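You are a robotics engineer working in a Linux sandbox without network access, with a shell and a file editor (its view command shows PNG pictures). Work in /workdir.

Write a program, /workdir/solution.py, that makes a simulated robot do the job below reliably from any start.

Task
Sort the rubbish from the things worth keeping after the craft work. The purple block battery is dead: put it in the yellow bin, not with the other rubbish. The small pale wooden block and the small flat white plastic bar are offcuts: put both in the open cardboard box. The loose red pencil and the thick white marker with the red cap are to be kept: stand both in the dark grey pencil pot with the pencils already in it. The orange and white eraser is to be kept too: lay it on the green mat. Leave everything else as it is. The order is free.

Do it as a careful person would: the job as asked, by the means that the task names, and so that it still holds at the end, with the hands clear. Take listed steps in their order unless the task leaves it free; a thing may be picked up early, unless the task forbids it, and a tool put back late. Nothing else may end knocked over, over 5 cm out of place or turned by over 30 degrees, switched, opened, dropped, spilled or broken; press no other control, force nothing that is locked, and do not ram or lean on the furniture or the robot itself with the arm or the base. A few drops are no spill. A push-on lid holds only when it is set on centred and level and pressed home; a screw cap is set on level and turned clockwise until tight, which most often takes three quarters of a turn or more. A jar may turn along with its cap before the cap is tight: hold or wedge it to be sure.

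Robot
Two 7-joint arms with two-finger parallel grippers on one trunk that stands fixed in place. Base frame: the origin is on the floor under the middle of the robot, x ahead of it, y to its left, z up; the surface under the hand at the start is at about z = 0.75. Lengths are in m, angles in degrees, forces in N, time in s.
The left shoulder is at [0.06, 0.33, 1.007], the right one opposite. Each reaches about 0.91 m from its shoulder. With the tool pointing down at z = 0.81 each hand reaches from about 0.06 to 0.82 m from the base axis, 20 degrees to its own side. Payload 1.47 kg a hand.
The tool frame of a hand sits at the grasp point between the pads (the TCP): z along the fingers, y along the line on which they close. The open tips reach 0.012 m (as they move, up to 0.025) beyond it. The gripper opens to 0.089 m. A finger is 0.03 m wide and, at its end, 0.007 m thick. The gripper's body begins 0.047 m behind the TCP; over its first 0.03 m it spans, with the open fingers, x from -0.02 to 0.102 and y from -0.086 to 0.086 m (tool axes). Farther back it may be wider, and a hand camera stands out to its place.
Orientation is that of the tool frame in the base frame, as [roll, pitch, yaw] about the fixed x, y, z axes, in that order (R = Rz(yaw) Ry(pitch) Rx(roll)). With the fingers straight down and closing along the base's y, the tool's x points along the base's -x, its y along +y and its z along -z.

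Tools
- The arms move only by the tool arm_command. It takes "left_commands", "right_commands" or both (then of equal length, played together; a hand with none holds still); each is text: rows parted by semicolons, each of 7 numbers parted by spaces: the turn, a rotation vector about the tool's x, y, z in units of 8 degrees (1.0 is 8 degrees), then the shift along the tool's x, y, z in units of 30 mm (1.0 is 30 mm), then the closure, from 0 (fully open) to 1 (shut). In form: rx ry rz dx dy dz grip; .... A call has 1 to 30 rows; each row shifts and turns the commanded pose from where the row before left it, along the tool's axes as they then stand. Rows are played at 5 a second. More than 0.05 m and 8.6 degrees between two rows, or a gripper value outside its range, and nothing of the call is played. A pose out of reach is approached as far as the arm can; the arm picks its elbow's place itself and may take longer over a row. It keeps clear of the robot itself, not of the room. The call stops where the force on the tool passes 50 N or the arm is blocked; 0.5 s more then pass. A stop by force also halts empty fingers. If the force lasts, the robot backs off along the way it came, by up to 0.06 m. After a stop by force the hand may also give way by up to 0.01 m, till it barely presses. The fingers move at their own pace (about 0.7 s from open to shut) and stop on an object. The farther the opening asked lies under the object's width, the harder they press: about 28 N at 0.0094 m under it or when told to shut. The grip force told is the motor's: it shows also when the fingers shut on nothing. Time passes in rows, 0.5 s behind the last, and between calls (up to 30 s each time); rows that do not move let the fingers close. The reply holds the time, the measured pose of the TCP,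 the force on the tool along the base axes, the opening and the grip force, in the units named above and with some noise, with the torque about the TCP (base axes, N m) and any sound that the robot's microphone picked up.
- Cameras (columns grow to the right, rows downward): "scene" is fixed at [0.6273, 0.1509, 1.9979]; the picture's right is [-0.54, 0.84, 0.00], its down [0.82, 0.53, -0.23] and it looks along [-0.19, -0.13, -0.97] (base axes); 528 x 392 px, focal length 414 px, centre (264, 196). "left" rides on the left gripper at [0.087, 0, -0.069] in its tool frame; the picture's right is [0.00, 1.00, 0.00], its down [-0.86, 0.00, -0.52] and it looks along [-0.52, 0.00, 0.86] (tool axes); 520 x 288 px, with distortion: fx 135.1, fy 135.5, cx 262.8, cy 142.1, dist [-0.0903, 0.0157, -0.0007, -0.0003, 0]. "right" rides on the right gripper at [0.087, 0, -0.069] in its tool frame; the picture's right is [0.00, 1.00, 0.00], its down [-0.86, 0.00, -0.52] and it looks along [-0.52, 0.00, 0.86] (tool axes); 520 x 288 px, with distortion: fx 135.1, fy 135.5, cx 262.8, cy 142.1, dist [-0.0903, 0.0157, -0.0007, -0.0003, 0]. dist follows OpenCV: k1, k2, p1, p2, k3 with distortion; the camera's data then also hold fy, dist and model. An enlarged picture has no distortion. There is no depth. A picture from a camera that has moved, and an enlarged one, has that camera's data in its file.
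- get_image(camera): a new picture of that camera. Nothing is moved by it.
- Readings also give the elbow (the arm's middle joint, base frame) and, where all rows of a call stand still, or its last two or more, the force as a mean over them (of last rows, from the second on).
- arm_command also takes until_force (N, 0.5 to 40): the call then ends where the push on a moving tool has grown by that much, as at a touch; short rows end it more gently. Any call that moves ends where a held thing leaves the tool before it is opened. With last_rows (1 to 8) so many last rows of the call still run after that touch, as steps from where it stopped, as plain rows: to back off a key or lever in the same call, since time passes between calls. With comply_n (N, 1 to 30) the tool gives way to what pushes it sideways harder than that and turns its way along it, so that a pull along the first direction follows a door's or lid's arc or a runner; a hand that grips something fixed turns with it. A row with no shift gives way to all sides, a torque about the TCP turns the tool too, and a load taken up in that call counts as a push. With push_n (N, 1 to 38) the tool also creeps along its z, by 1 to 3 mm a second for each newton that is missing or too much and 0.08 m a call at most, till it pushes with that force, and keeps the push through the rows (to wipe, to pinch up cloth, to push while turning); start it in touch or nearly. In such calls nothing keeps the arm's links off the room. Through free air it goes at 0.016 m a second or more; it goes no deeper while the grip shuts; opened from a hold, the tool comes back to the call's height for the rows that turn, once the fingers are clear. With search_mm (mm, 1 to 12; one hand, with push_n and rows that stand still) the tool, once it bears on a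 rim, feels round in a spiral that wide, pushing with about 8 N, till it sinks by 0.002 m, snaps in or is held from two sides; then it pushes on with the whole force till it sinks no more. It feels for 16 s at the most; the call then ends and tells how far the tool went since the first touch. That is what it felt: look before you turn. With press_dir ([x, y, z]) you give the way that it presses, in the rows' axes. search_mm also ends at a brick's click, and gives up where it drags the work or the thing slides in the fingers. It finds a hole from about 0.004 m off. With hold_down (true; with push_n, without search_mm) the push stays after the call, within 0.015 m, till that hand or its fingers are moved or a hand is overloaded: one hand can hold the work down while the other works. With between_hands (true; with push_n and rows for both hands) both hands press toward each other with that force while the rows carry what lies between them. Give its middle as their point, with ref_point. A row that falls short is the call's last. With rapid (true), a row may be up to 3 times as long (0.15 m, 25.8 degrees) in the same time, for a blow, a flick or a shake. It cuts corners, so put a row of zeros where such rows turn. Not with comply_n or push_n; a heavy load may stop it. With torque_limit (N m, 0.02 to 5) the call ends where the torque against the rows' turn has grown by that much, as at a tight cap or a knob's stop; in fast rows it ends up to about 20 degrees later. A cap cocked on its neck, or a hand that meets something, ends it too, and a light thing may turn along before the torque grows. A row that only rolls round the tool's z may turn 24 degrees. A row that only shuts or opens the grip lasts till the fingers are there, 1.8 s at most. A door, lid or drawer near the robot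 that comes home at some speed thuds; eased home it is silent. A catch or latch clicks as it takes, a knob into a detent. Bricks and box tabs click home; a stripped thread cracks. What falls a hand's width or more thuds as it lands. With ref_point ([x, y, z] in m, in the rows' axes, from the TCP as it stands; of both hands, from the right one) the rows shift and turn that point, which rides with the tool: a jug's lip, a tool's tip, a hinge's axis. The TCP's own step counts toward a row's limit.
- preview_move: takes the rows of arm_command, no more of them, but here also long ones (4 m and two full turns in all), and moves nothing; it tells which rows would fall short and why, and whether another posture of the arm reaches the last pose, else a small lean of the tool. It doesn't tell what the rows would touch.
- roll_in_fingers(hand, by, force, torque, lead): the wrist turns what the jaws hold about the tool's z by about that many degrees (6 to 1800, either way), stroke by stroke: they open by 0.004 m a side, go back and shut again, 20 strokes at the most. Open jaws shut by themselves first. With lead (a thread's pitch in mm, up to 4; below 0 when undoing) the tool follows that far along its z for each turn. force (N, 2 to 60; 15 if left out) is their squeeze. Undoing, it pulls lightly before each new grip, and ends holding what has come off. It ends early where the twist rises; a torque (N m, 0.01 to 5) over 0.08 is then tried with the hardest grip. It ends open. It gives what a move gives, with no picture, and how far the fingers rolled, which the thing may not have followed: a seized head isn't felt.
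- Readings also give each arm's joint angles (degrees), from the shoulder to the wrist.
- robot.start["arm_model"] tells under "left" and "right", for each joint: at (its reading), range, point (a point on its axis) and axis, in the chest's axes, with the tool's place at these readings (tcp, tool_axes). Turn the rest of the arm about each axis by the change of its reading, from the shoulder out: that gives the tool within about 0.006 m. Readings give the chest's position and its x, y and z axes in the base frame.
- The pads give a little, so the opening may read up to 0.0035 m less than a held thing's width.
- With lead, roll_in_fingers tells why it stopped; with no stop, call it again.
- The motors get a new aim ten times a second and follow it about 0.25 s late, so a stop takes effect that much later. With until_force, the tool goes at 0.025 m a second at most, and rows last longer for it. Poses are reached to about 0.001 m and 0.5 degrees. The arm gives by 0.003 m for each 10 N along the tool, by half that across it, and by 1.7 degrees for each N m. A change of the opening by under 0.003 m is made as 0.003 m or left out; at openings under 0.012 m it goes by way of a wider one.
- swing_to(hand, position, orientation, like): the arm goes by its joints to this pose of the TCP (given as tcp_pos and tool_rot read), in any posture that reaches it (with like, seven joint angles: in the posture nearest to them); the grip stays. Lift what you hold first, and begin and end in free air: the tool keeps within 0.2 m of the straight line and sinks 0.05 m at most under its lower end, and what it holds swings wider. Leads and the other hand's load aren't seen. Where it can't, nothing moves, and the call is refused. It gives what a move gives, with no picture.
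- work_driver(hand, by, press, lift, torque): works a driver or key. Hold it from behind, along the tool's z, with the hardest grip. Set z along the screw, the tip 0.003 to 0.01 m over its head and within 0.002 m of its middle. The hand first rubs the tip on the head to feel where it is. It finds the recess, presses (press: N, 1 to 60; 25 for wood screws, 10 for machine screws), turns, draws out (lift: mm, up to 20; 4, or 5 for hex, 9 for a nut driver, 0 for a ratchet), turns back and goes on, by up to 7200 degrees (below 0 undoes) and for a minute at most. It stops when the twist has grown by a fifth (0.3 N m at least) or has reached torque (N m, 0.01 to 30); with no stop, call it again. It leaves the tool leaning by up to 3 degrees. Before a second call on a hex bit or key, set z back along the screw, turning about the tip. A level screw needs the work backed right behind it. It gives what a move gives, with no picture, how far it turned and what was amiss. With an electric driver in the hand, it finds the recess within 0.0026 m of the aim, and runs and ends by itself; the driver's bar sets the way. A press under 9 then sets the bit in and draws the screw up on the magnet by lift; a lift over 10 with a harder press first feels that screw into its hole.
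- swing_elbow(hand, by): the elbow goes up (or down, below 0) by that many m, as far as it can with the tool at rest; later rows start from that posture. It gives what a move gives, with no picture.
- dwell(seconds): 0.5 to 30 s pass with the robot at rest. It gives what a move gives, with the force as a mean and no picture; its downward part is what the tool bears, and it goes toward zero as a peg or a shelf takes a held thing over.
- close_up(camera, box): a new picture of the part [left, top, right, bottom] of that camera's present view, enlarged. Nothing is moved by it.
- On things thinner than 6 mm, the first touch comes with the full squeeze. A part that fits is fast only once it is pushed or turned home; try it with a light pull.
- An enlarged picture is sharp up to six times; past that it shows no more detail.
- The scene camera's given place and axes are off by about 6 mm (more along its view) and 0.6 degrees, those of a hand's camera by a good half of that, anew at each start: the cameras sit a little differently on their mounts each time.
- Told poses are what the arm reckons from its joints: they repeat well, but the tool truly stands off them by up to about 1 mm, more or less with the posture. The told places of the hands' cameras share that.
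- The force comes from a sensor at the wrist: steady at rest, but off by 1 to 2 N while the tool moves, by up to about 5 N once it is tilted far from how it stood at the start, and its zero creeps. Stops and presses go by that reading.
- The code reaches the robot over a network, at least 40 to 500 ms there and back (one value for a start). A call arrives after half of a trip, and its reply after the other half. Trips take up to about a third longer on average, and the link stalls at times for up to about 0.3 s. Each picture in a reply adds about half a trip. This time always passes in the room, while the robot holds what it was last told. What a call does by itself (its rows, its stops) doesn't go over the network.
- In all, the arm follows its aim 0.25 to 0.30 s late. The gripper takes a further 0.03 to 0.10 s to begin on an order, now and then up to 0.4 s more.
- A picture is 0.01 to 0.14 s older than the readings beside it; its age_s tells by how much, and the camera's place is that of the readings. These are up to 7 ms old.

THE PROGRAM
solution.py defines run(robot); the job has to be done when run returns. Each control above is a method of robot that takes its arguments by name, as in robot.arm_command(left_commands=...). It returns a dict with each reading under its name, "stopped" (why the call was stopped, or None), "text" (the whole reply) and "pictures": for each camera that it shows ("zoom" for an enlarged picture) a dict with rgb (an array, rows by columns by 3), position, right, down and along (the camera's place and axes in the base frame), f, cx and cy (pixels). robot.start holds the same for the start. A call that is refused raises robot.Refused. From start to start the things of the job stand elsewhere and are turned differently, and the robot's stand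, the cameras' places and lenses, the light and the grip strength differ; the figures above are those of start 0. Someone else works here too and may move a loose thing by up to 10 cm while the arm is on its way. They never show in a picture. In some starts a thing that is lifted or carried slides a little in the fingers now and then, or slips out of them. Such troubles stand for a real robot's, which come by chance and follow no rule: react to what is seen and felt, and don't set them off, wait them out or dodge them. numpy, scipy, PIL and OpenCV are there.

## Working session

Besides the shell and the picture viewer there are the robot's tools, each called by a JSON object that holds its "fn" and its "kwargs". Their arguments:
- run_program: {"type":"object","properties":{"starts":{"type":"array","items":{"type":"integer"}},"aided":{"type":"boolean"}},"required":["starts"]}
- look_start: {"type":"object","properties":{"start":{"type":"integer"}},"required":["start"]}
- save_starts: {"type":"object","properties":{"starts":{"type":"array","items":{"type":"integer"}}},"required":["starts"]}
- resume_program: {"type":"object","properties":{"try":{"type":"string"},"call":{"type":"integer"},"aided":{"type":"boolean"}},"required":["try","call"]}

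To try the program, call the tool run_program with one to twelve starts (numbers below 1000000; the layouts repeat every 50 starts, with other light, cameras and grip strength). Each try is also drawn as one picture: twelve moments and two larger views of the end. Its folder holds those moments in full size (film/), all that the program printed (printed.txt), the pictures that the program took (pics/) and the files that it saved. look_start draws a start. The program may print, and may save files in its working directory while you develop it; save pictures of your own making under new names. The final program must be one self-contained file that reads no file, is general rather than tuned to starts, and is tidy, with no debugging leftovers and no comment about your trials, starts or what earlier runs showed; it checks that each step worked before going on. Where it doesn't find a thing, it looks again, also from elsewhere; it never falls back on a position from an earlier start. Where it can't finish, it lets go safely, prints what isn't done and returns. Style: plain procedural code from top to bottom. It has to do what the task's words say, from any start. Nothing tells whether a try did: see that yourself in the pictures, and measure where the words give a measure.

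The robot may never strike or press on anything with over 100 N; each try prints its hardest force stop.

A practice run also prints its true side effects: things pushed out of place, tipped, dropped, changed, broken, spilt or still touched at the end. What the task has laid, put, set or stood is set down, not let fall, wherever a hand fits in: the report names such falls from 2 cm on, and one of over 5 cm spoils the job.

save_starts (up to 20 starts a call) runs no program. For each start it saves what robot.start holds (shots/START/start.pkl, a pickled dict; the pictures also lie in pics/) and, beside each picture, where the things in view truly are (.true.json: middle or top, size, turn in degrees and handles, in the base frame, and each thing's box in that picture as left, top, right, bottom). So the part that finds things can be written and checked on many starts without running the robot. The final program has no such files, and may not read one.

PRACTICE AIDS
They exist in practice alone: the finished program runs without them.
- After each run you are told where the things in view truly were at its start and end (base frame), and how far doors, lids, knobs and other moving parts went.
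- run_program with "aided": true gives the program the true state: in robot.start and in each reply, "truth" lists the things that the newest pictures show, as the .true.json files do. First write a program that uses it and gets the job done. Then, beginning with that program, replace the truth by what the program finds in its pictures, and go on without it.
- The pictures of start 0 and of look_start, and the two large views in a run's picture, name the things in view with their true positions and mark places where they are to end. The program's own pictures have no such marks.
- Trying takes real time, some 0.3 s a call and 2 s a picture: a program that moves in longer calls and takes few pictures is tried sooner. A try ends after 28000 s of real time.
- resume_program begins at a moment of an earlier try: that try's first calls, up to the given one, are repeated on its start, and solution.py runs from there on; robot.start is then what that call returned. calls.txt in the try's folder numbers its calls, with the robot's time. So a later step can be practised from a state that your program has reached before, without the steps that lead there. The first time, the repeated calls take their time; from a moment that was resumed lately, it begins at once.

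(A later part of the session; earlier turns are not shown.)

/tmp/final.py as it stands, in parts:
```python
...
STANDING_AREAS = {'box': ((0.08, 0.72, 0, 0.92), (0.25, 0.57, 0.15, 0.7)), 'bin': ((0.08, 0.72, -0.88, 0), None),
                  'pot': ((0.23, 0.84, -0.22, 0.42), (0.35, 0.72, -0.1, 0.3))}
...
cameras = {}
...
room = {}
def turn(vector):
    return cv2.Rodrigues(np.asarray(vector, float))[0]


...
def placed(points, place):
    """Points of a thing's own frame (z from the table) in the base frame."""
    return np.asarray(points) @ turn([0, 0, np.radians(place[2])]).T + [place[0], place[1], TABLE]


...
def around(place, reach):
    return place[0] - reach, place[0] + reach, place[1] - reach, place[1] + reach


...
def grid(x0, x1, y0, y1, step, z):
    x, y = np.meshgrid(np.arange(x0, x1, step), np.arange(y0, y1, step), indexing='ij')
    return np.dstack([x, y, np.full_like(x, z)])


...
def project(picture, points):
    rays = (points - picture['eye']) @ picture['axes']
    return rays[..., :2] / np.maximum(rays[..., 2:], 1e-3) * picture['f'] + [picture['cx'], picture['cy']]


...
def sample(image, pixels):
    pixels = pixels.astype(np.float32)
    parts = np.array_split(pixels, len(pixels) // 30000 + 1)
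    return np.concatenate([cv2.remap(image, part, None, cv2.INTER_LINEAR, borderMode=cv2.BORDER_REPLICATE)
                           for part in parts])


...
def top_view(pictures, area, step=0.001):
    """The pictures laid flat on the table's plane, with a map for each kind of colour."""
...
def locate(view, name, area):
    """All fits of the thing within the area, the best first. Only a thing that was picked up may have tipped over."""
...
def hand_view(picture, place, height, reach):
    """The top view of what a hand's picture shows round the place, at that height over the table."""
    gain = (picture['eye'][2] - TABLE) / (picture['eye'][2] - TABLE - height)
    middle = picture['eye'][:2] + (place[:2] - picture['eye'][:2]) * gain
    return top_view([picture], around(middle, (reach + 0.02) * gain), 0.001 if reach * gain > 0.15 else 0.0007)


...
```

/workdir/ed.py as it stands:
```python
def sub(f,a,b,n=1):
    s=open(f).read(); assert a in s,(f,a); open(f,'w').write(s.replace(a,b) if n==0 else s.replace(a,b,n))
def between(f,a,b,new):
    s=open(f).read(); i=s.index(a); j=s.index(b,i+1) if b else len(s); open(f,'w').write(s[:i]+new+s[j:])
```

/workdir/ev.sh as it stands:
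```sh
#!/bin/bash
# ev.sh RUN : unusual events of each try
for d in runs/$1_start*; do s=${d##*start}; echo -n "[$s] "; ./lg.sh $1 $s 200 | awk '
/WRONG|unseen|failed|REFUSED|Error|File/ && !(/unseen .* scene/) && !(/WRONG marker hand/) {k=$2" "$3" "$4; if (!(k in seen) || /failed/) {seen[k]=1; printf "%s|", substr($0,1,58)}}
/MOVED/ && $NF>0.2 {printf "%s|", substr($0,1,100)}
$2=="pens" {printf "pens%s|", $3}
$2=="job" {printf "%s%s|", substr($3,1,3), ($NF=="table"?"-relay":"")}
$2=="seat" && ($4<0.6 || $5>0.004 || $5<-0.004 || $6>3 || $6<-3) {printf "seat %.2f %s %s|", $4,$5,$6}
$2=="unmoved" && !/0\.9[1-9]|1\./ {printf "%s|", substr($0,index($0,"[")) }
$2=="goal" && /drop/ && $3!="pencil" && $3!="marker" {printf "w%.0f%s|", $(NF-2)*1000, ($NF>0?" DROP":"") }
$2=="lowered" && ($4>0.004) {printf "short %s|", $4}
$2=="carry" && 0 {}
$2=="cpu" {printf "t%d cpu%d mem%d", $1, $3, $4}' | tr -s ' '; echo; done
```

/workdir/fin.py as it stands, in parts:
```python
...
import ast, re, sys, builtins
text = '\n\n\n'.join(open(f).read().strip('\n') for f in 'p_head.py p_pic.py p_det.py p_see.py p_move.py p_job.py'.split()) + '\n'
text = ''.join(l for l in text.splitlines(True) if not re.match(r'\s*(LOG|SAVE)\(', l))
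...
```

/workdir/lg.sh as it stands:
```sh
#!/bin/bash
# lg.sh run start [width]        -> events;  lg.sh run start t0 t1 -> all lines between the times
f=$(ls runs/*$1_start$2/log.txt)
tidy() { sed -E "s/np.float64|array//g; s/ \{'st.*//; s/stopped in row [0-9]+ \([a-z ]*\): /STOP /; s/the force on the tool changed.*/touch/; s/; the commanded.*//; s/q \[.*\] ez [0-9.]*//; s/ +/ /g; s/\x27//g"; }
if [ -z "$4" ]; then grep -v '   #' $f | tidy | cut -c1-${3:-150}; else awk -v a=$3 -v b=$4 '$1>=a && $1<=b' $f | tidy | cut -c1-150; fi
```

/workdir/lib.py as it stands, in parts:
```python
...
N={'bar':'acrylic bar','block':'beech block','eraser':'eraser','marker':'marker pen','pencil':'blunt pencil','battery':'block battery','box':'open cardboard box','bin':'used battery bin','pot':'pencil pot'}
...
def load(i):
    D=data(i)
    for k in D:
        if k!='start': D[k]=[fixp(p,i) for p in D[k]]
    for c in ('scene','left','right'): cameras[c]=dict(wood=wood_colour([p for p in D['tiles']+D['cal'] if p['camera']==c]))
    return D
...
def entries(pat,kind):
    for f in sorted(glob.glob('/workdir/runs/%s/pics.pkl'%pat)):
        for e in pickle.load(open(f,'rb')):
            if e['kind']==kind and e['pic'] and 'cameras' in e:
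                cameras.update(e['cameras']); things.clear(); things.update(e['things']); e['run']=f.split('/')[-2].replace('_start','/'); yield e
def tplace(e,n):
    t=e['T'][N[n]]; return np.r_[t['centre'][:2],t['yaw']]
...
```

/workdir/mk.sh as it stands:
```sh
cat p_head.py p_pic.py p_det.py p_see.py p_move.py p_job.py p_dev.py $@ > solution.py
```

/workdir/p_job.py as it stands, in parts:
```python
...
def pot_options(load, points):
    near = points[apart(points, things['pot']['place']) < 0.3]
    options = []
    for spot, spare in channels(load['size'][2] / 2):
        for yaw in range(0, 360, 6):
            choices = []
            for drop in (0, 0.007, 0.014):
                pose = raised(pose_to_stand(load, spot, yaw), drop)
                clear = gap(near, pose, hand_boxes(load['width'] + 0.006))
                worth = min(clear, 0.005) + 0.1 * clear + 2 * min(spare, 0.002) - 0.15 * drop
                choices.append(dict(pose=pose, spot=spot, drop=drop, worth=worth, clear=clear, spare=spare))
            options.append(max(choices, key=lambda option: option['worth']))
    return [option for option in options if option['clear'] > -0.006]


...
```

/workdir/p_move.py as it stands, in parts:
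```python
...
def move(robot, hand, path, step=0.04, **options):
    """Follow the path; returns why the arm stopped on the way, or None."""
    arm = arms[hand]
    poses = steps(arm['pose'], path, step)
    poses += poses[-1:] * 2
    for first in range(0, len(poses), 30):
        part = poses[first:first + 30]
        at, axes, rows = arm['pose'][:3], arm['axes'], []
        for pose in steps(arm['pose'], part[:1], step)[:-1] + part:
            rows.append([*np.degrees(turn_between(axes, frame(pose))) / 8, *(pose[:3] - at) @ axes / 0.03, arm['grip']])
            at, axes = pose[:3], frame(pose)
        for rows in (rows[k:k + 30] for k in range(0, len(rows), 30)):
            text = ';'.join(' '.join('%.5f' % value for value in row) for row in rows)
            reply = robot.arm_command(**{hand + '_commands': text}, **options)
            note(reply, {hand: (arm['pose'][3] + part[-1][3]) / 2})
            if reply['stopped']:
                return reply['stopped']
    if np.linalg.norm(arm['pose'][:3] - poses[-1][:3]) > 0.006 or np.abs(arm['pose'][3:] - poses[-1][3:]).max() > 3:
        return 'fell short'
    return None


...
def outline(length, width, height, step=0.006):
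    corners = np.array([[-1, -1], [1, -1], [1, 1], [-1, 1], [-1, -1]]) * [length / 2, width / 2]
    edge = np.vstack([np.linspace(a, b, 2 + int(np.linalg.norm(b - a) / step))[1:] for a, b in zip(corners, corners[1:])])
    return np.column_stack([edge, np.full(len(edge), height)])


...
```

```bash
cd /workdir; ./ev.sh 031
```

```text
[74] pens6|bat|w30|bar|w26|blo|w16|era|mar|pens7|pen|pens7|t542 cpu192 mem292
[77] pens6|bat|w30|bar|[0. 0.88 0.82]|w26|blo|w26|era|mar|pens7|pen| 533.2 WRONG pot hand 0.13 [-0. -3.8 0. ]|pens7|t570 cpu379 mem296
[80] pens6|bat|w29|bar|w27| 203.4 WRONG bar hand 1.00 [-3.1 -0.3 -0.6]|blo|w25|short 0.0057| 288.9 unseen eraser hand|era| 394.0 take failed eraser [ 0.0002 0.0011 -0.0008 0.2931 -|era|mar-relay|mar|pens7|pen|pens7|t798 cpu251 mem321
[83] pens6|bat|w21|bar|[0]|w27| 196.3 WRONG bar hand 1.00 [-2.5 -2.2 -0.3]|blo|w19|short 0.0051|era|mar-relay|mar|pens7|pen-relay|pen|pens7|t609 cpu212 mem315
[86] pens6|bat|w30|short 0.0046|bar|w27|blo|w24|short 0.006|era| 304.4 deliver failed eraser 0.0|era| 344.0 unseen eraser hand|era|mar-relay|mar|pens7|pen-relay|pen|pens7|t665 cpu237 mem308
[89] pens6|bat|w30|bar|w25|blo|w27|era|mar|pens7|pen|pens7|t530 cpu199 mem304
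```

```bash
cd /workdir; ./lg.sh 031 86 285 306; echo; ./lg.sh 031 80 370 396; echo; ./lg.sh 031 83 | grep -n "MOVED\|goal\|pens\|lowered\|site" | tail -14; grep "truth pencil pot" runs/031_start83/log.txt runs/031_start74/log.txt
```

```text
 285.7 #138 l [0.4625 0.6062 1.0334] w 0.0269 F [0.1, 0.3, -0.3] 
 288.4 #139 l [0.5981 0.1575 1.0169] w 0.0269 F [0.0, -0.1, -0.1] 
 290.2 #140 l [ 0.2737 -0.2749 0.9994] w 0.0269 F [0.1, 0.3, -0.1] 
 292.9 #141 l [ 0.2763 -0.2779 0.8476] w 0.0441 F [0.1, -0.1, 0.2] 
 292.9 # spot eraser hand 0.61 [ 0.276 -0.278 67.87 ]
 292.9 # err eraser hand 0.61 [ 0.6 -0.6 -1.1]
 294.5 #143 l [ 0.2752 -0.2775 0.8359] w 0.0441 F [-0.1, -0.1, -0.2] 
 297.4 #144 l [ 0.2758 -0.2775 0.7892] w 0.0441 F [0.0, 0.1, 0.1] 
 299.1 #145 l [ 0.2767 -0.2778 0.7734] w 0.0441 F [0.1, 0.3, 0.7] STOP touch
 300.3 #146 l [ 0.2762 -0.2778 0.7752] w 0.0441 F [0.1, 0.1, 0.2] 
 301.6 #147 l [ 0.2763 -0.2778 0.7752] w 0.022 F [0.1, 0.0, -0.1] 
 301.6 grip eraser dz -0.0013 width 0.022
 301.6 goal eraser [ 0.66 0.28 0.7782 225. 0. 0. ] worth -0.0177
 301.6 carry 23 [0.07 0.06 0.06 0.09 0.1 0.06 0.06 0.06]
 304.4 #148 l [ 0.4896 -0.2109 0.8117] w 0.0 F [0.0, 0.1, 0.3] STOP the held thing left the tool
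 304.4 MOVED eraser [0.276, -0.278, 0.756] 68.0 -> [0.417, -0.246, 0.756] 64.0 0 hand 0.10
 304.4 deliver failed eraser 0.0
 305.6 #149 l [ 0.4896 -0.2111 0.8118] w 0.0308 F [0.0, 0.1, 0.3] 

 381.6 #186 r [ 0.3998 -0.2677 0.9995] w 0.0888 F [0.4, -0.3, 0.2] 
 383.6 #187 r [ 0.3986 -0.2686 0.8498] w 0.044 F [0.5, -0.2, 0.3] 
 383.6 # spot eraser hand 0.59 [ 0.408 -0.281 117.907]
 383.6 # err eraser hand 0.59 [-0.4 0. -0.1]
 385.3 #189 r [ 0.4008 -0.2673 0.8398] w 0.044 F [0.6, -0.1, 0.3] 
 388.3 #190 r [ 0.4003 -0.2669 0.7912] w 0.044 F [0.6, -0.1, 0.3] 
 388.3 MOVED eraser [0.408, -0.281, 0.756] 118.0 -> [0.487, -0.309, 0.756] 119.0 0 hand 0.10
 390.0 #191 r [ 0.4005 -0.2659 0.7766] w 0.0444 F [0.2, -0.7, 1.1] STOP touch
 391.3 #192 r [ 0.4004 -0.2659 0.7788] w 0.0444 F [0.7, -0.1, 0.4] 
 392.7 #193 r [ 0.4004 -0.2659 0.7788] w 0.0 F [0.5, -0.3, 0.5] 
 392.7 grip eraser dz -0.0008 width 0.0
 394.0 #194 r [ 0.4004 -0.2659 0.7788] w 0.044 F [0.7, -0.3, 0.4] 
 394.0 take failed eraser [ 0.0002 0.0011 -0.0008 0.2931 -0.3 -0.3 ]
 395.9 #195 r [ 0.4004 -0.2659 0.8091] w 0.044 F [0.4, -0.2, 0.3] 

35: 339.2 goal marker [ 0.37 -0.0401 0.7761 -105. 0. 0. ] worth 0.0156
37: 344.5 lowered marker -0.0 0.0168
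40: 403.5 goal marker [ 0.5239 0.0931 0.8977 -48. -35.2 0. ] worth -0.0067 drop 0.0070 clear 0.0059 spare -0.0034
42: 410.0 site pot [ 0.0007 -0.0011 0. ]
44: 419.4 MOVED pencil pot [0.53, 0.1, 0.797] -90.0 -> [0.535, 0.094, 0.797] -96.0 0 hand 0.11
45: 421.0 lowered marker -0.0002 0.0203
46: 422.1 MOVED marker pen [0.535, 0.078, 0.829] 38.0 -> [0.535, 0.076, 0.822] 14.0 89 hand 0.08
47: 447.2 pens 7 [4, 4, 4, 10, 4, 4, 4] [-0.8 -1.2]
51: 486.2 goal pencil [ 0.36 0.0199 0.7777 105. -0.4 0. ] worth 0.0155
53: 497.2 lowered pencil 0.0005 0.0073
56: 556.1 goal pencil [ 0.4866 0.1003 0.882 6. -35. 0. ] worth 0.0004 drop 0.0000 clear 0.0021 spare 0.0030
58: 564.0 site pot [0.0019 0.0018 0. ]
60: 574.5 lowered pencil 0.0004 0.008
61: 600.9 pens 7 [4, 4, 4, 10, 4, 4, 4] [-1.3 -1. ]
```

```bash
cd /workdir; python fin.py /tmp/final.py; python - <<'E'
import re,ast
t=open('/tmp/final.py').read()
tree=ast.parse(t)
keys=set()
for n in ast.walk(tree):
    if isinstance(n,ast.Call) and ((isinstance(n.func,ast.Name) and n.func.id=='dict') or (isinstance(n.func,ast.Attribute) and n.func.attr=='update')):
        keys|={k.arg for k in n.keywords if k.arg}
strs={n.value for n in ast.walk(tree) if isinstance(n,ast.Constant) and isinstance(n.value,str)}
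print('keys never read:',keys-strs)
print([l for l in t.splitlines() if '#' in l])
E
grep -n "'spot'\|'spare'\|'axes'\]" /tmp/final.py | head
```

```text
unused in top_view {'values'}
1652 lines, longest 125
keys never read: {'fatol', 'spot', 'xatol', 'spare', 'initial_simplex'}
["# For each container, the part of the table's plane where the scene camera shows it, and the area of its middle.", '# ---------------------------------------------------------------- pictures', '# ---------------------------------------------------------------- finding things in pictures', '# For each thing, the ways it may lie: its size so, and terms (colour, points, weight; below 0 for "not this colour").', "# Where a pen's red begins (+1) or ends (-1), along it from its middle.", '# ---------------------------------------------------------------- looking about', '# ---------------------------------------------------------------- moving the arms', '# ---------------------------------------------------------------- room for the hand', '# ---------------------------------------------------------------- choosing grips and places', '# ---------------------------------------------------------------- taking and setting down', '# ---------------------------------------------------------------- the job']
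103:    rays = (points - picture['eye']) @ picture['axes']
109:    rays = np.concatenate([flat, np.ones_like(flat[..., :1])], -1) @ picture['axes'].T
141:        spin = arms[camera]['axes'] @ tool_axes(robot.start, camera).T
543:            width = 2 * radius * picture['f'] / ((rim + 0.02 * axis - picture['eye']) @ picture['axes'][:, 2])
762:    for picture in shoot(robot, hand, arm['pose'][:3] + bounds @ arm['axes'].T):
770:        on, left, right = (sample(red, project(picture, arm['pose'][:3] + (points + [0, y, 0]) @ arm['axes'].T))
892:        at, axes, rows = arm['pose'][:3], arm['axes'], []
```

```bash
cd /workdir; python - <<'E'
from ed import *
sub('p_job.py',"dict(pose=pose, spot=spot, drop=drop, worth=worth, clear=clear, spare=spare)","dict(pose=pose, drop=drop, worth=worth, clear=clear)",1)
E
sh mk.sh; python fin.py /tmp/final.py
```

```text
unused in top_view {'values'}
1652 lines, longest 125
```

{"fn": "run_program", "kwargs": {"starts": [105,111,117,122,128,134], "aided": true}}

```text
start 105: the program ran to its end; ended at 841 s after 398 calls; force stops 0; side effects: acrylic bar was dropped, not set down; acrylic bar was let fall 6 cm into its place; picture: runs/032_start105/film.png
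truly, at the start (base frame, m): block battery middle [0.31, -0.045, 0.774], turned -114.0 degrees; used battery bin middle [0.364, -0.331, 0.812], turned 55.0 degrees; beech block middle [0.379, -0.052, 0.754], turned 177.0 degrees; open cardboard box middle [0.372, 0.376, 0.82], turned -79.0 degrees; acrylic bar middle [0.65, 0.25, 0.755], turned -90.0 degrees; eraser middle [0.371, -0.132, 0.756], turned 86.0 degrees; craft mat middle [0.816, 0.05, 0.751], turned -90.0 degrees; blunt pencil middle [0.315, 0.159, 0.753], turned -9.0 degrees; pencil pot middle [0.53, 0.1, 0.797], turned -90.0 degrees; marker pen middle [0.512, -0.059, 0.759], turned 84.0 degrees; pencil middle [0.518, 0.117, 0.831], turned 153.0 degrees; pencil middle [0.526, 0.082, 0.828], turned -76.0 degrees; pencil middle [0.517, 0.097, 0.82], turned -132.0 degrees; pencil middle [0.535, 0.115, 0.825], turned 107.0 degrees; pencil middle [0.545, 0.088, 0.83], turned -13.0 degrees; pencil middle [0.55, 0.102, 0.83], turned 38.0 degrees
truly, at the end (base frame, m): block battery middle [0.376, -0.315, 0.778], turned -126.0 degrees; used battery bin middle [0.364, -0.331, 0.813], turned 55.0 degrees; beech block middle [0.335, 0.372, 0.76], turned -169.0 degrees; open cardboard box middle [0.372, 0.377, 0.82], turned -79.0 degrees; acrylic bar middle [0.419, 0.409, 0.758], turned -70.0 degrees; eraser middle [0.661, 0.279, 0.759], turned 45.0 degrees; craft mat middle [0.816, 0.05, 0.751], turned -90.0 degrees; blunt pencil middle [0.509, 0.107, 0.823], turned -99.0 degrees; pencil pot middle [0.531, 0.1, 0.797], turned -90.0 degrees; marker pen middle [0.547, 0.113, 0.822], turned 11.0 degrees
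truly, parts that move: shavings drawer slides from 0 (shut) to 48 (open) mm: -0 at the start, -0 to -0 on the way, -0 at the end; glue gun trigger slides from 0 (shut) to 10 (open) mm: -0 at the start, -0 to -0 on the way, -0 at the end; tester button slides from 0 (shut) to 2 (open) mm: -0 at the start, -0 to -0 on the way, -0 at the end

start 111: the program ran to its end; ended at 590 s after 261 calls; force stops 0; side effects: none; picture: runs/032_start111/film.png
truly, at the start (base frame, m): block battery middle [0.445, -0.215, 0.774], turned -166.0 degrees; used battery bin middle [0.312, -0.46, 0.812], turned -13.0 degrees; beech block middle [0.246, 0.159, 0.754], turned 169.0 degrees; open cardboard box middle [0.322, 0.511, 0.82], turned 141.0 degrees; acrylic bar middle [0.6, 0.3, 0.755], turned -90.0 degrees; eraser middle [0.405, -0.021, 0.756], turned 9.0 degrees; craft mat middle [0.766, 0.1, 0.751], turned -90.0 degrees; blunt pencil middle [0.374, 0.048, 0.753], turned -27.0 degrees; pencil pot middle [0.48, 0.15, 0.797], turned -90.0 degrees; marker pen middle [0.373, -0.094, 0.759], turned 172.0 degrees; pencil middle [0.468, 0.167, 0.831], turned 153.0 degrees; pencil middle [0.485, 0.165, 0.825], turned 107.0 degrees; pencil middle [0.5, 0.152, 0.83], turned 38.0 degrees; pencil middle [0.467, 0.147, 0.82], turned -132.0 degrees; pencil middle [0.476, 0.132, 0.828], turned -76.0 degrees; pencil middle [0.495, 0.138, 0.83], turned -13.0 degrees
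truly, at the end (base frame, m): block battery middle [0.332, -0.465, 0.778], turned 166.0 degrees; used battery bin middle [0.312, -0.46, 0.812], turned -13.0 degrees; beech block middle [0.349, 0.538, 0.76], turned 51.0 degrees; open cardboard box middle [0.322, 0.511, 0.82], turned 141.0 degrees; acrylic bar middle [0.301, 0.479, 0.758], turned 51.0 degrees; eraser middle [0.61, 0.329, 0.759], turned 0.0 degrees; craft mat middle [0.766, 0.1, 0.751], turned -90.0 degrees; blunt pencil middle [0.503, 0.147, 0.823], turned 65.0 degrees; pencil pot middle [0.477, 0.15, 0.797], turned -92.0 degrees; marker pen middle [0.456, 0.158, 0.822], turned 81.0 degrees
truly, parts that move: shavings drawer slides from 0 (shut) to 48 (open) mm: -0 at the start, -0 to -0 on the way, -0 at the end; tester button slides from 0 (shut) to 2 (open) mm: -0 at the start, -0 to -0 on the way, -0 at the end; glue gun trigger slides from 0 (shut) to 10 (open) mm: -0 at the start, -0 to -0 on the way, -0 at the end

start 117: the program ran to its end; ended at 504 s after 257 calls; force stops 0; side effects: none; picture: runs/032_start117/film.png
truly, at the start (base frame, m): block battery middle [0.284, -0.152, 0.774], turned 86.0 degrees; used battery bin middle [0.346, -0.393, 0.812], turned -20.0 degrees; beech block middle [0.422, -0.027, 0.754], turned 142.0 degrees; open cardboard box middle [0.406, 0.399, 0.82], turned -89.0 degrees; acrylic bar middle [0.65, 0.25, 0.755], turned -90.0 degrees; eraser middle [0.372, -0.146, 0.756], turned -63.0 degrees; craft mat middle [0.816, 0.05, 0.751], turned -90.0 degrees; blunt pencil middle [0.299, 0.017, 0.753], turned 73.0 degrees; pencil pot middle [0.53, 0.1, 0.797], turned -90.0 degrees; marker pen middle [0.523, -0.138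, 0.759], turned 110.0 degrees; pencil middle [0.518, 0.117, 0.831], turned 153.0 degrees; pencil middle [0.526, 0.082, 0.828], turned -76.0 degrees; pencil middle [0.517, 0.097, 0.82], turned -132.0 degrees; pencil middle [0.535, 0.115, 0.825], turned 107.0 degrees; pencil middle [0.545, 0.088, 0.83], turned -13.0 degrees; pencil middle [0.55, 0.102, 0.83], turned 38.0 degrees
truly, at the end (base frame, m): block battery middle [0.366, -0.402, 0.778], turned 70.0 degrees; used battery bin middle [0.346, -0.393, 0.812], turned -20.0 degrees; beech block middle [0.447, 0.392, 0.76], turned -29.0 degrees; open cardboard box middle [0.406, 0.399, 0.82], turned -89.0 degrees; acrylic bar middle [0.368, 0.4, 0.758], turned 1.0 degrees; eraser middle [0.65, 0.28, 0.759], turned -45.0 degrees; craft mat middle [0.816, 0.05, 0.751], turned -90.0 degrees; blunt pencil middle [0.507, 0.11, 0.823], turned -156.0 degrees; pencil pot middle [0.531, 0.1, 0.797], turned -92.0 degrees; marker pen middle [0.548, 0.114, 0.821], turned 46.0 degrees
truly, parts that move: shavings drawer slides from 0 (shut) to 48 (open) mm: -0 at the start, -0 to -0 on the way, -0 at the end; glue gun trigger slides from 0 (shut) to 10 (open) mm: -0 at the start, -0 to -0 on the way, -0 at the end; tester button slides from 0 (shut) to 2 (open) mm: -0 at the start, -0 to -0 on the way, -0 at the end; spare switch button slides from 0 (shut) to 2 (open) mm: -0 at the start, -0 to -0 on the way, -0 at the end

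start 122: the program ran to its end; ended at 655 s after 284 calls; force stops 0; side effects: none; picture: runs/032_start122/film.png
truly, at the start (base frame, m): block battery middle [0.271, -0.046, 0.774], turned -13.0 degrees; used battery bin middle [0.349, -0.348, 0.812], turned -89.0 degrees; beech block middle [0.433, -0.003, 0.754], turned 36.0 degrees; open cardboard box middle [0.375, 0.356, 0.82], turned -106.0 degrees; acrylic bar middle [0.65, 0.2, 0.755], turned -90.0 degrees; eraser middle [0.495, -0.123, 0.756], turned 85.0 degrees; craft mat middle [0.816, 0.0, 0.751], turned -90.0 degrees; blunt pencil middle [0.321, 0.133, 0.753], turned -88.0 degrees; pencil pot middle [0.53, 0.05, 0.797], turned -90.0 degrees; marker pen middle [0.379, -0.144, 0.759], turned -79.0 degrees; pencil middle [0.526, 0.032, 0.828], turned -76.0 degrees; pencil middle [0.545, 0.038, 0.83], turned -13.0 degrees; pencil middle [0.517, 0.047, 0.82], turned -132.0 degrees; pencil middle [0.518, 0.067, 0.831], turned 153.0 degrees; pencil middle [0.55, 0.052, 0.83], turned 38.0 degrees; pencil middle [0.535, 0.065, 0.825], turned 107.0 degrees
truly, at the end (base frame, m): block battery middle [0.351, -0.327, 0.778], turned 0.0 degrees; used battery bin middle [0.349, -0.348, 0.813], turned -89.0 degrees; beech block middle [0.417, 0.346, 0.76], turned -32.0 degrees; open cardboard box middle [0.375, 0.356, 0.82], turned -106.0 degrees; acrylic bar middle [0.342, 0.369, 0.758], turned -17.0 degrees; eraser middle [0.66, -0.06, 0.759], turned 90.0 degrees; craft mat middle [0.816, 0.0, 0.751], turned -90.0 degrees; blunt pencil middle [0.55, 0.067, 0.823], turned -166.0 degrees; pencil pot middle [0.53, 0.05, 0.797], turned -91.0 degrees; marker pen middle [0.51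, 0.059, 0.821], turned 88.0 degrees
truly, parts that move: shavings drawer slides from 0 (shut) to 48 (open) mm: -0 at the start, -0 to -0 on the way, -0 at the end; glue gun trigger slides from 0 (shut) to 10 (open) mm: -0 at the start, -0 to -0 on the way, -0 at the end

start 128: the program ran to its end; ended at 597 s after 284 calls; force stops 0; side effects: none; picture: runs/032_start128/film.png
truly, at the start (base frame, m): block battery middle [0.336, 0.073, 0.774], turned -109.0 degrees; used battery bin middle [0.419, -0.429, 0.812], turned 20.0 degrees; beech block middle [0.417, -0.226, 0.754], turned 62.0 degrees; open cardboard box middle [0.435, 0.423, 0.82], turned -6.0 degrees; acrylic bar middle [0.7, 0.25, 0.755], turned -90.0 degrees; eraser middle [0.426, -0.084, 0.756], turned 98.0 degrees; craft mat middle [0.866, 0.05, 0.751], turned -90.0 degrees; blunt pencil middle [0.401, 0.142, 0.753], turned 74.0 degrees; pencil pot middle [0.58, 0.1, 0.797], turned -90.0 degrees; marker pen middle [0.578, -0.074, 0.759], turned -112.0 degrees; pencil middle [0.568, 0.117, 0.831], turned 153.0 degrees; pencil middle [0.576, 0.082, 0.828], turned -76.0 degrees; pencil middle [0.567, 0.097, 0.82], turned -132.0 degrees; pencil middle [0.585, 0.115, 0.825], turned 107.0 degrees; pencil middle [0.595, 0.088, 0.83], turned -13.0 degrees; pencil middle [0.6, 0.102, 0.83], turned 38.0 degrees
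truly, at the end (base frame, m): block battery middle [0.438, -0.424, 0.778], turned -161.0 degrees; used battery bin middle [0.419, -0.429, 0.812], turned 20.0 degrees; beech block middle [0.43, 0.388, 0.76], turned 83.0 degrees; open cardboard box middle [0.435, 0.423, 0.82], turned -6.0 degrees; acrylic bar middle [0.44, 0.465, 0.758], turned -97.0 degrees; eraser middle [0.711, 0.279, 0.759], turned 135.0 degrees; craft mat middle [0.866, 0.05, 0.751], turned -90.0 degrees; blunt pencil middle [0.556, 0.11, 0.823], turned 131.0 degrees; pencil pot middle [0.58, 0.1, 0.797], turned -90.0 degrees; marker pen middle [0.586, 0.078, 0.821], turned -33.0 degrees
truly, parts that move: shavings drawer slides from 0 (shut) to 48 (open) mm: -0 at the start, -0 to -0 on the way, -0 at the end; tester button slides from 0 (shut) to 2 (open) mm: -0 at the start, -0 to -0 on the way, -0 at the end; glue gun trigger slides from 0 (shut) to 10 (open) mm: -0 at the start, -0 to -0 on the way, -0 at the end

start 134: the program ran to its end; ended at 607 s after 305 calls; force stops 0; side effects: none; picture: runs/032_start134/film.png
truly, at the start (base frame, m): block battery middle [0.222, 0.079, 0.774], turned -109.0 degrees; used battery bin middle [0.33, -0.387, 0.812], turned 75.0 degrees; beech block middle [0.413, 0.225, 0.754], turned -21.0 degrees; open cardboard box middle [0.334, 0.48, 0.82], turned 108.0 degrees; acrylic bar middle [0.6, 0.3, 0.755], turned -90.0 degrees; eraser middle [0.311, -0.041, 0.756], turned -52.0 degrees; craft mat middle [0.766, 0.1, 0.751], turned -90.0 degrees; blunt pencil middle [0.269, 0.175, 0.753], turned -70.0 degrees; pencil pot middle [0.48, 0.15, 0.797], turned -90.0 degrees; marker pen middle [0.372, 0.076, 0.759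], turned -79.0 degrees; pencil middle [0.468, 0.167, 0.831], turned 153.0 degrees; pencil middle [0.485, 0.165, 0.825], turned 107.0 degrees; pencil middle [0.5, 0.152, 0.83], turned 38.0 degrees; pencil middle [0.467, 0.147, 0.82], turned -132.0 degrees; pencil middle [0.476, 0.132, 0.828], turned -76.0 degrees; pencil middle [0.495, 0.138, 0.83], turned -13.0 degrees
truly, at the end (base frame, m): block battery middle [0.336, -0.37, 0.778], turned -106.0 degrees; used battery bin middle [0.33, -0.387, 0.812], turned 75.0 degrees; beech block middle [0.379, 0.487, 0.76], turned 26.0 degrees; open cardboard box middle [0.335, 0.48, 0.82], turned 108.0 degrees; acrylic bar middle [0.296, 0.468, 0.758], turned 18.0 degrees; eraser middle [0.611, 0.328, 0.759], turned -45.0 degrees; craft mat middle [0.766, 0.1, 0.751], turned -90.0 degrees; blunt pencil middle [0.487, 0.125, 0.823], turned 141.0 degrees; pencil pot middle [0.48, 0.15, 0.797], turned -90.0 degrees; marker pen middle [0.497, 0.165, 0.822], turned 54.0 degrees
truly, parts that move: shavings drawer slides from 0 (shut) to 48 (open) mm: -0 at the start, -0 to -0 on the way, -0 at the end; tester button slides from 0 (shut) to 2 (open) mm: -0 at the start, -0 to -0 on the way, -0 at the end; glue gun trigger slides from 0 (shut) to 10 (open) mm: -0 at the start, -0 to -0 on the way, -0 at the end
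Broke off bring_home: commands must be text of numbers, spaces and semicolons
```

```bash
cd /workdir; ./ev.sh 032
```

```text
[105]  60.7 WRONG box scene 0.51 [ 34.3 -11.5 -90. ]|pens6|bat|w30|bar|w26|short 0.0414| 215.6 deliver failed bar 0.0|blo|w27|era|mar-relay|mar|mar| 478.6 deliver failed marker 0.0|pens6|mar| 560.4 deliver failed marker 0.0|pens6|mar|pens7|pen-relay|pen|pens7|t833 cpu339 mem335
[111] pens6|bat|w30|short 0.0066|bar|[0. 0.82 0.59]|w27|blo|w21| 280.9 WRONG block hand 0.98 [ 1.8 4.2 -1.7]|era|mar|short 0.0889|pens7|pen| 521.8 unseen pot hand|pens7|t576 cpu177 mem307
[117] pens6|bat|w30|bar|w27|blo|w19|era|mar-relay|mar|pens7|pen|pens7|t496 cpu169 mem306
[122] pens6|bat|w29|bar|[0. 0.63 0.75]|w27|blo|w21|era|mar-relay|mar|pens7|pen|pens7|t640 cpu280 mem312
[128] pens6|bat|w30|bar|w26| 210.1 WRONG bar hand 1.00 [ 0.4 3.9 -1.4]|blo|w27|era|mar|pens7|pen-relay|pen|pens7| 585.9 WRONG bar scene 1.00 [ 1. 6.3 -1.7]|t585 cpu190 mem313
```

```bash
cd /workdir; ./lg.sh 032 105 55 62; ./lg.sh 032 105 190 220; echo; ./lg.sh 032 134 286 305
```

```text
 55.9 #36 r [ 0.444 -0.5377 1.0255] w 0.0888 F [-0.1, 0.3, -0.2] 
 58.6 #37 r [ 0.0807 -0.7401 1.0501] w 0.0888 F [0.1, -0.1, -0.3] 
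 60.7 #38 r [ 0.079 -0.7399 1.0499] w 0.0888 F [0.3, 0.3, 0.2] 
 60.7 cal [175, 165, 182, 191, 172, 150, 171, 102] 0.0001
 60.7 # spot box scene 0.51 [ 0.406 0.365 11. ]
 60.7 WRONG box scene 0.51 [ 34.3 -11.5 -90. ]
 60.7 # spot bin scene 0.78 [ 0.364 -0.331 54.006]
 60.7 # err bin scene 0.78 [-0.4 -0.4 -1. ]
 60.7 # spot pot scene 0.45 [0.53 0.1 3.781]
 60.7 # err pot scene 0.45 [ 0.2 -0.1 0. ]
 60.7 # spot battery scene 0.78 [ 0.311 -0.044 64.257]
 60.7 # err battery scene 0.78 [ 1. 0.6 -1.7]
 60.7 # spot bar scene 1.00 [ 0.651 0.25 89.182]
 60.7 # err bar scene 1.00 [ 0.9 -0.4 -0.8]
 60.7 # spot block scene 1.00 [ 0.379 -0.052 176.369]
 60.7 # err block scene 1.00 [-0.2 -0. -0.6]
 60.7 # spot eraser scene 0.88 [ 0.371 -0.132 84.577]
 60.7 # err eraser scene 0.88 [-0.4 -0.4 -1.4]
 60.7 # spot marker scene 0.89 [ 0.511 -0.059 82.658]
 60.7 # err marker scene 0.89 [-1.3 -0.5 -1.3]
 60.7 # spot pencil scene 0.69 [ 0.315 0.16 350.648]
 60.7 # err pencil scene 0.69 [-0.3 0.9 -0.4]
 192.4 #90 l [0.4503 0.6487 1.0253] w 0.0888 F [0.3, -0.1, 0.1] 
 194.2 #91 l [0.6494 0.2345 0.9996] w 0.0888 F [0.6, 0.3, -0.2] 
 196.9 #92 l [0.6523 0.2349 0.8501] w 0.038 F [0.4, 0.0, 0.1] 
 196.9 # spot bar hand 1.00 [ 0.651 0.251 89.251]
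 196.9 # err bar hand 1.00 [ 0.5 1. -0.7]
 198.5 #94 l [0.6502 0.2355 0.8396] w 0.038 F [0.2, 0.3, 0.2] 
 201.4 #95 l [0.6506 0.2362 0.7914] w 0.038 F [0.6, 0.0, 0.7] 
 203.1 #96 l [0.651 0.2358 0.7776] w 0.0376 F [-0.2, 0.1, 0.7] STOP touch
 204.4 #97 l [0.6508 0.2357 0.7795] w 0.038 F [0.2, 0.2, 0.1] 
 205.5 #98 l [0.6508 0.2357 0.7795] w 0.02 F [0.3, 0.1, 0.1] 
 206.6 #99 l [0.651 0.2356 0.7786] w 0.0196 F [0.0, -0.1, 0.6] STOP touch
 207.8 #100 l [0.651 0.2356 0.7795] w 0.02 F [0.3, 0.1, 0.0] 
 208.9 #101 l [0.651 0.2355 0.7795] w 0.016 F [0.2, 0.3, -0.1] 
 208.9 grip bar dz -0.0001 width 0.016
 208.9 unmoved box [0. 0.93]
 208.9 goal bar [ 0.4016 0.3886 0.7795 101. 0.1 0. ] worth 0.0265 drop 0.0000
 208.9 carry 12 [0.07 0.16 0.19 0.13]
 213.3 #103 l [0.4016 0.3885 0.8207] w 0.016 F [-0.2, -0.6, 4.1] 
 213.3 # truth acrylic bar [0.651, 0.25, 0.756] -91.0 -> [0.399, 0.402, 0.794] -79.0 4 hand 0.03
 214.4 #104 l [0.4015 0.3883 0.8209] w 0.016 F [-0.6, -0.8, 2.4] STOP touch
 214.4 lowered bar 0.0414 0.016
 215.6 #105 l [0.4011 0.3873 0.8813] w 0.0 F [0.2, -0.2, 0.0] STOP the held thing left the tool
 215.6 MOVED acrylic bar [0.399, 0.402, 0.794] -79.0 -> [0.419, 0.409, 0.758] -70.0 180 hand 0.13
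 215.6 deliver failed bar 0.0
 216.9 #106 l [0.4012 0.3873 0.8816] w 0.0248 F [0.3, 0.0, 0.1] 
 218.8 #107 l [0.401 0.3876 0.9118] w 0.0248 F [0.6, 0.2, 0.3] 

 288.4 #151 l [0.4248 0.3496 0.9338] w 0.0183 F [-1.1, -0.4, -0.4] 
 288.4 # truth beech block [0.414, 0.227, 0.755] -22.0 -> [0.426, 0.352, 0.906] -162.0 2 hand 0.03
 295.0 #152 l [0.3824 0.4896 0.9388] w 0.0183 F [-0.1, 0.8, -0.6] 
 295.0 # truth beech block [0.426, 0.352, 0.906] -162.0 -> [0.38, 0.488, 0.911] 27.0 6 hand 0.03
 295.0 Error Traceback (most recent call last):
 301.7 #153 l [0.3816 0.4883 0.7904] w 0.0183 F [-0.2, 0.7, -0.3] 
 301.7 # truth beech block [0.38, 0.488, 0.911] 27.0 -> [0.379, 0.487, 0.763] 27.0 6 hand 0.03
 302.8 #154 l [0.382 0.4883 0.7885] w 0.0183 F [-0.2, 0.6, -0.4] STOP touch
 302.8 # truth beech block [0.379, 0.487, 0.763] 27.0 -> [0.379, 0.487, 0.761] 27.0 5 hand 0.03
 303.8 #155 l [0.382 0.4884 0.7885] w 0.0273 F [-0.1, 0.6, -0.4] 
```

```bash
cd /workdir; ./lg.sh 032 105 420 482 | grep -v "# err\|# spot"; echo; ./lg.sh 032 105 540 562 | grep -v "# err\|# spot"
```

```text
 438.3 #215 l [0.3816 0.6025 1.0329] w 0.0308 F [0.1, -0.1, 0.4] 
 440.9 #216 l [0.4893 0.2818 1.0166] w 0.0308 F [0.4, -0.3, 0.3] 
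 443.0 #217 l [ 0.3228 -0.025 0.9999] w 0.0308 F [0.9, -0.6, 0.5] 
 444.9 #218 l [ 0.3239 -0.0261 0.8482] w 0.04 F [0.8, -0.4, 0.7] 
 444.9 WRONG marker hand 0.73 [ 3.3 -2.2 -0.8]
 444.9 job marker left [ 0.3288 -0.0273 0.778 149.2392 55. 0. ] (0, 55, 0) 0.04 pot
 466.3 #220 l [ 0.3287 -0.0279 0.8483] w 0.04 F [0.4, -0.7, 0.5] 
 466.3 WRONG marker hand 0.68 [ 3.1 -2.2 -0.8]
 468.1 #222 l [ 0.3281 -0.0269 0.8378] w 0.04 F [0.6, -0.7, 0.5] 
 471.1 #223 l [ 0.3289 -0.0266 0.7893] w 0.04 F [0.5, -0.8, 0.6] 
 472.8 #224 l [ 0.3297 -0.0275 0.7763] w 0.04 F [0.3, 0.1, 1.4] STOP touch
 474.1 #225 l [ 0.3296 -0.0276 0.7786] w 0.04 F [0.6, -0.6, 0.7] 
 475.4 #226 l [ 0.3297 -0.0276 0.7787] w 0.02 F [0.8, -0.6, 0.4] 
 475.4 grip marker dz 0.0007 width 0.02
 475.4 goal marker [ 0.5448 0.0949 0.8967 78. -35.3 0. ] worth 0.0015 drop 0.0070 clear 0.0052
 475.4 carry 23 [0.07 0.16 0.21 0.26 0.31 0.33 0.34 0.33]
 478.6 #227 l [ 0.3363 -0.0244 0.8982] w 0.0 F [0.4, -0.5, 0.6] STOP the held thing left the tool
 478.6 MOVED marker pen [0.386, -0.061, 0.759] 150.0 -> [0.382, -0.06, 0.759] 148.0 18 hand 0.15
 478.6 deliver failed marker 0.0
 479.6 #228 l [ 0.337 -0.0244 0.8987] w 0.0288 F [0.6, -0.5, 0.5] 
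 481.5 #229 l [ 0.3366 -0.0246 0.9286] w 0.0288 F [0.7, -0.6, 0.5] 

 542.7 #253 l [ 0.3193 -0.0234 1.0003] w 0.0888 F [0.8, -0.7, 0.6] 
 544.5 #254 l [ 0.3211 -0.0231 0.8476] w 0.0396 F [0.8, -0.4, 0.4] 
 544.5 WRONG marker hand 0.73 [ 3. -2.6 -0.6]
 546.3 #256 l [ 0.3261 -0.0245 0.8377] w 0.0396 F [0.7, -0.4, 0.5] 
 549.2 #257 l [ 0.3253 -0.0248 0.7908] w 0.0396 F [0.6, -0.4, 0.3] 
 550.8 #258 l [ 0.3257 -0.025 0.7766] w 0.0396 F [0.5, -0.3, 1.4] STOP touch
 552.1 #259 l [ 0.3259 -0.0249 0.7789] w 0.0396 F [0.8, -0.3, 0.7] 
 553.4 #260 l [ 0.3259 -0.0249 0.7788] w 0.0192 F [0.5, -0.4, 0.4] 
 553.4 grip marker dz 0.0008 width 0.0192
 553.4 goal marker [ 0.5349 0.1005 0.8906 48. -34.9 0. ] worth 0.0010 drop 0.0000 clear 0.0052
 553.4 carry 5 [0.3 0.3]
 560.4 #261 l [ 0.3257 -0.0248 0.9053] w 0.0 F [0.6, -0.4, 0.6] STOP the held thing left the tool
 560.4 MOVED marker pen [0.382, -0.06, 0.759] 148.0 -> [0.386, -0.057, 0.76] 145.0 36 hand 0.16
 560.4 deliver failed marker 0.0
 561.6 #262 l [ 0.3258 -0.0249 0.905 ] w 0.028 F [0.4, -0.5, 0.4] 
```

```bash
cd /workdir; python - <<'E'
from ed import *
sub('p_move.py',"""        for rows in (rows[k:k + 30] for k in range(0, len(rows), 30)):
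            text = ';'.join(' '.join('%.5f' % value for value in row) for row in rows)
""","""        for k in range(0, len(rows), 30):
            text = ';'.join(' '.join('%.5f' % value for value in row) for row in rows[k:k + 30])
""",1)
E
grep -n "for .* in (.* for " p_*.py | grep -v "p_dev\|p_aid\|p_tmp"; cat lib.py; cat t_b.py | head -40; ls runs | wc -l; du -sh runs; ls runs/*/pics.pkl | wc -l
```

```text
p_job.py:56:                for quarter in range(4) for tilt in (0, 15, -15, 30, -30) for roll in (0, 7, -7, 14, -14, 21, -21)
p_job.py:281:            for press in (press for hand in SIDE for press in easy(hand, free, points, HIGH)):
p_pic.py:47:    for rows in (np.s_[first:first + 64] for first in range(0, len(points), 64)):
p_see.py:258:    places += [np.array([x, y, 0]) for y in (0, 0.22, -0.22, 0.46, -0.46) for x in (0.34, 0.58)]
import pickle, json, time, sys, glob
exec(''.join(open('/workdir/p_%s.py'%p).read() for p in ('head','pic','det','move')))
from tl import truth, start, data, mont, IDS
np.set_printoptions(precision=3,suppress=True,linewidth=200)
def LOG(*a): pass
N={'bar':'acrylic bar','block':'beech block','eraser':'eraser','marker':'marker pen','pencil':'blunt pencil','battery':'block battery','box':'open cardboard box','bin':'used battery bin','pot':'pencil pot'}
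CAL=pickle.load(open('/workdir/cal.pkl','rb'))
def fixp(p,i):
    c=p.get('camera') or p['cam']; return mounted(dict(p,camera=c),CAL[i][6*['scene','left','right'].index(c):][:6])
def load(i):
    D=data(i)
    for k in D:
        if k!='start': D[k]=[fixp(p,i) for p in D[k]]
    for c in ('scene','left','right'): cameras[c]=dict(wood=wood_colour([p for p in D['tiles']+D['cal'] if p['camera']==c]))
    return D
def rep(n,f,t):
    per={'bar':180,'block':180,'box':180,'bin':180,'battery':180,'pot':1e-9}.get(n,360)
    if not f: return 'none'.ljust(30)
    if n=='box': t=dict(t,centre=placed([-0.002,0.003,0],[*t['centre'][:2],t['yaw']]))
    p=f[0]['place']; e=(p[:2]-t['centre'][:2])*1e3; other=max([0]+[g['rating'] for g in f if np.hypot(*(g['place'][:2]-t['centre'][:2]))>0.03])
    return '%.2f/%.2f %4.1f %4.1f %4.0f%s'%(f[0]['rating'],other,*e,(p[2]-t['yaw']+per/2)%per-per/2,'!!' if np.hypot(*e)>6 else '  ')
exec(open('/workdir/p_see.py').read())
room.update(origins={},decoys=[],edge=0)
def entries(pat,kind):
    for f in sorted(glob.glob('/workdir/runs/%s/pics.pkl'%pat)):
        for e in pickle.load(open(f,'rb')):
            if e['kind']==kind and e['pic'] and 'cameras' in e:
                cameras.update(e['cameras']); things.clear(); things.update(e['things']); e['run']=f.split('/')[-2].replace('_start','/'); yield e
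def tplace(e,n):
    t=e['T'][N[n]]; return np.r_[t['centre'][:2],t['yaw']]
def terms_at(V,n,place,k=0):
    return ' '.join('%s%.2f'%(t[0][:3],rate(V,[t],place[None])[0]) for t in LOOKS[n][k][1])
from lib import *
ims=[];out=[]
def one(V,t,tag):
    f=locate(V,'box',(0.25,0.57,0.15,0.7))[0]; p=np.r_[t['centre'][:2],t['yaw']]
    e=(np.r_[f['place'][:2]-p[:2],0]@turn([0,0,np.radians(p[2])]))[:2]*1e3
    print(tag,'%.2f'%f['rating'],e.round(0),round(nearest_turn(f['place'][2]-p[2],0,180)),end=' | ')
    if np.hypot(*(e-[-2,3]))>5:
        pts=placed(grid(-.15,.15,-.17,.17,.001,.14),p); im=sample(V['rgb'],project(V,pts)).copy()
        q=(placed(outline(.162,.203,.14,.008),f['place'])-[*p[:2],0])@turn([0,0,np.radians(p[2])])
        for x,y,_ in q: im[int((x+.15)*1e3),int((y+.17)*1e3)]=(255,0,0)
        ims.append(im)
for i in IDS:
    D=load(i); T=truth(i); room['edge']=T['pencil pot']['centre'][0]-0.27
    one(top_view(D['tiles']+D['s used battery bin']+D['s open cardboard box']+D['whole'],(0.1,0.9,0,0.9)),T[N['box']],i)
seen=set()
for e in entries('01[4-8]*','survey'):
    if e['run'] in seen: continue
    seen.add(e['run']); one(top_view(e['pic'],(0.1,0.9,0,0.9)),e['T'][N['box']],e['run'])
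mont(ims,4)
109
9.4G	runs
84
```

```bash
cd /workdir; cat > t_box.py <<'E'
from lib import *
ims=[]
for e in entries('032_start105','survey'):
    room['edge']=e['T']['pencil pot']['centre'][0]-0.27
    V=top_view(e['pic'],STANDING_AREAS['box'][0]); p=tplace(e,'box')
    f=locate(V,'box',STANDING_AREAS['box'][1])[0]
    print(e['t'],'%.2f'%f['rating'],f['place'],p)
    if len(ims)<2:
        pts=placed(grid(-.17,.17,-.19,.19,.0006,.14),p); im=sample(V['rgb'],project(V,pts)).copy()
        ims.append(im.copy())
        for pl,c in ((f['place'],(255,0,0)),(p,(0,255,0))):
            q=(placed(outline(.162,.203,.14,.008),pl)-[*p[:2],0])@turn([0,0,np.radians(p[2])])
            for x,y,_ in q: cv2.circle(im,(int((y+.19)/.0006),int((x+.17)/.0006)),1,c,-1)
        ims.append(im)
from PIL import Image
Image.fromarray(np.hstack(ims).clip(0,255).astype(np.uint8)).save('pics/box105.png')
E
python t_box.py
```

```text
60.7 0.51 [ 0.406  0.365 11.   ] [  0.372   0.376 -79.   ]
172.2 0.51 [ 0.406  0.365 11.   ] [  0.372   0.376 -79.   ]
227.9 0.61 [  0.375   0.38  101.   ] [  0.372   0.377 -79.   ]
258.8 0.60 [  0.375   0.38  101.   ] [  0.372   0.377 -79.   ]
310.1 0.61 [  0.375   0.38  101.   ] [  0.372   0.377 -79.   ]
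362.7 0.60 [  0.375   0.38  101.   ] [  0.372   0.377 -79.   ]
411.0 0.61 [  0.375   0.38  101.   ] [  0.372   0.377 -79.   ]
493.6 0.61 [  0.375   0.38  101.   ] [  0.372   0.377 -79.   ]
575.6 0.61 [  0.375   0.38  101.   ] [  0.372   0.377 -79.   ]
688.1 0.62 [  0.375   0.38  101.   ] [  0.372   0.377 -79.   ]
731.2 0.60 [  0.375   0.38  101.   ] [  0.372   0.377 -79.   ]
833.2 0.60 [  0.375   0.38  101.   ] [  0.372   0.377 -79.   ]
833.2 0.60 [  0.375   0.38  101.   ] [  0.372   0.377 -79.   ]
```

View /workdir/pics/box105.png

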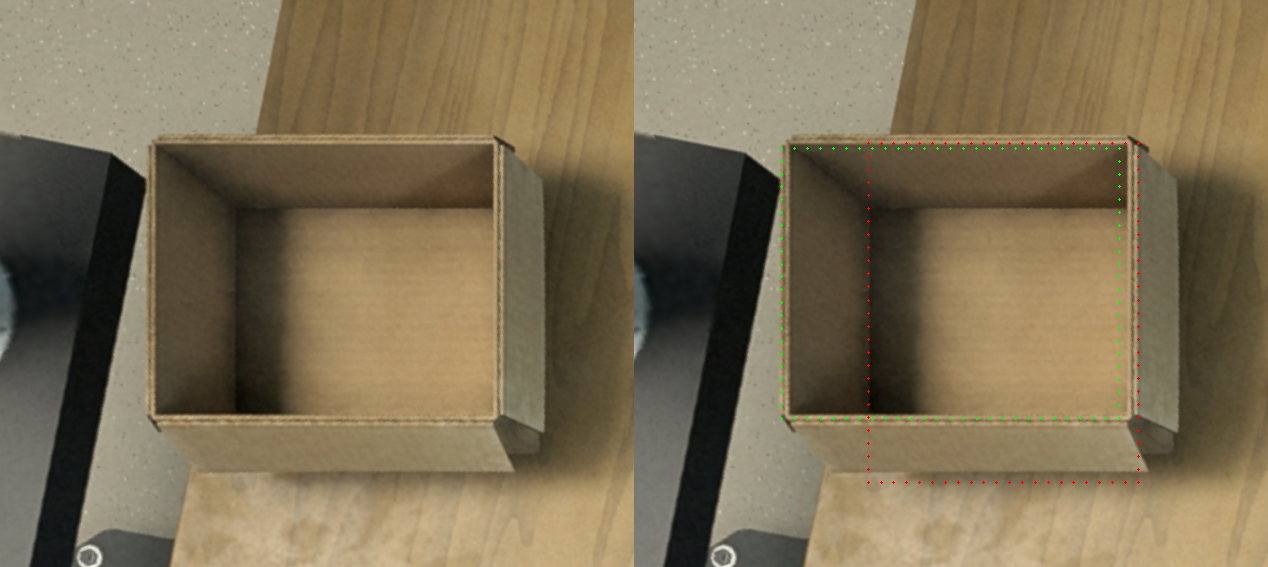

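```bash
cd /workdir; cat > t_box.py <<'E'
from lib import *
out=[]
for f in sorted(glob.glob('runs/0[123]*/pics.pkl')):
    es=[e for e in pickle.load(open(f,'rb')) if e['pic'] and 'cameras' in e and N['box'] in e['T']]
    run=f.split('/')[1].replace('_start','/')
    sv=[e for e in es if e['kind']=='survey']
    for e in sv[:1]+[e for e in es if e['kind']=='look' and e['name']=='box']:
        cameras.update(e['cameras']); room['edge']=e['T']['pencil pot']['centre'][0]-0.27; p=tplace(e,'box')
        if e['kind']=='survey': V=top_view(e['pic'],STANDING_AREAS['box'][0]); area=STANDING_AREAS['box'][1]
        else: V=hand_view(e['pic'][0],e['things']['box']['place'],0.14,0.2); area=around(e['things']['box']['place'],0.1)
        V={k:(v.astype(np.uint8) if k=='rgb' else v.astype(np.float16) if k=='brown' else v) for k,v in V.items() if k in('rgb','brown','step','eye','axes','f','cx','cy','area')}
        out.append((run+e['kind'][0],V,area,p))
pickle.dump(out,open('/tmp/boxes.pkl','wb')); print(len(out), sum(o[0][-1]=='l' for o in out))
E
time python t_box.py; ls -la /tmp/boxes.pkl
```

```text
128 52
-rw-r--r-- 1 agent agent 396238953 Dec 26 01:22 /tmp/boxes.pkl
real	1m3.127s
user	0m55.743s
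sys	0m3.870s
```

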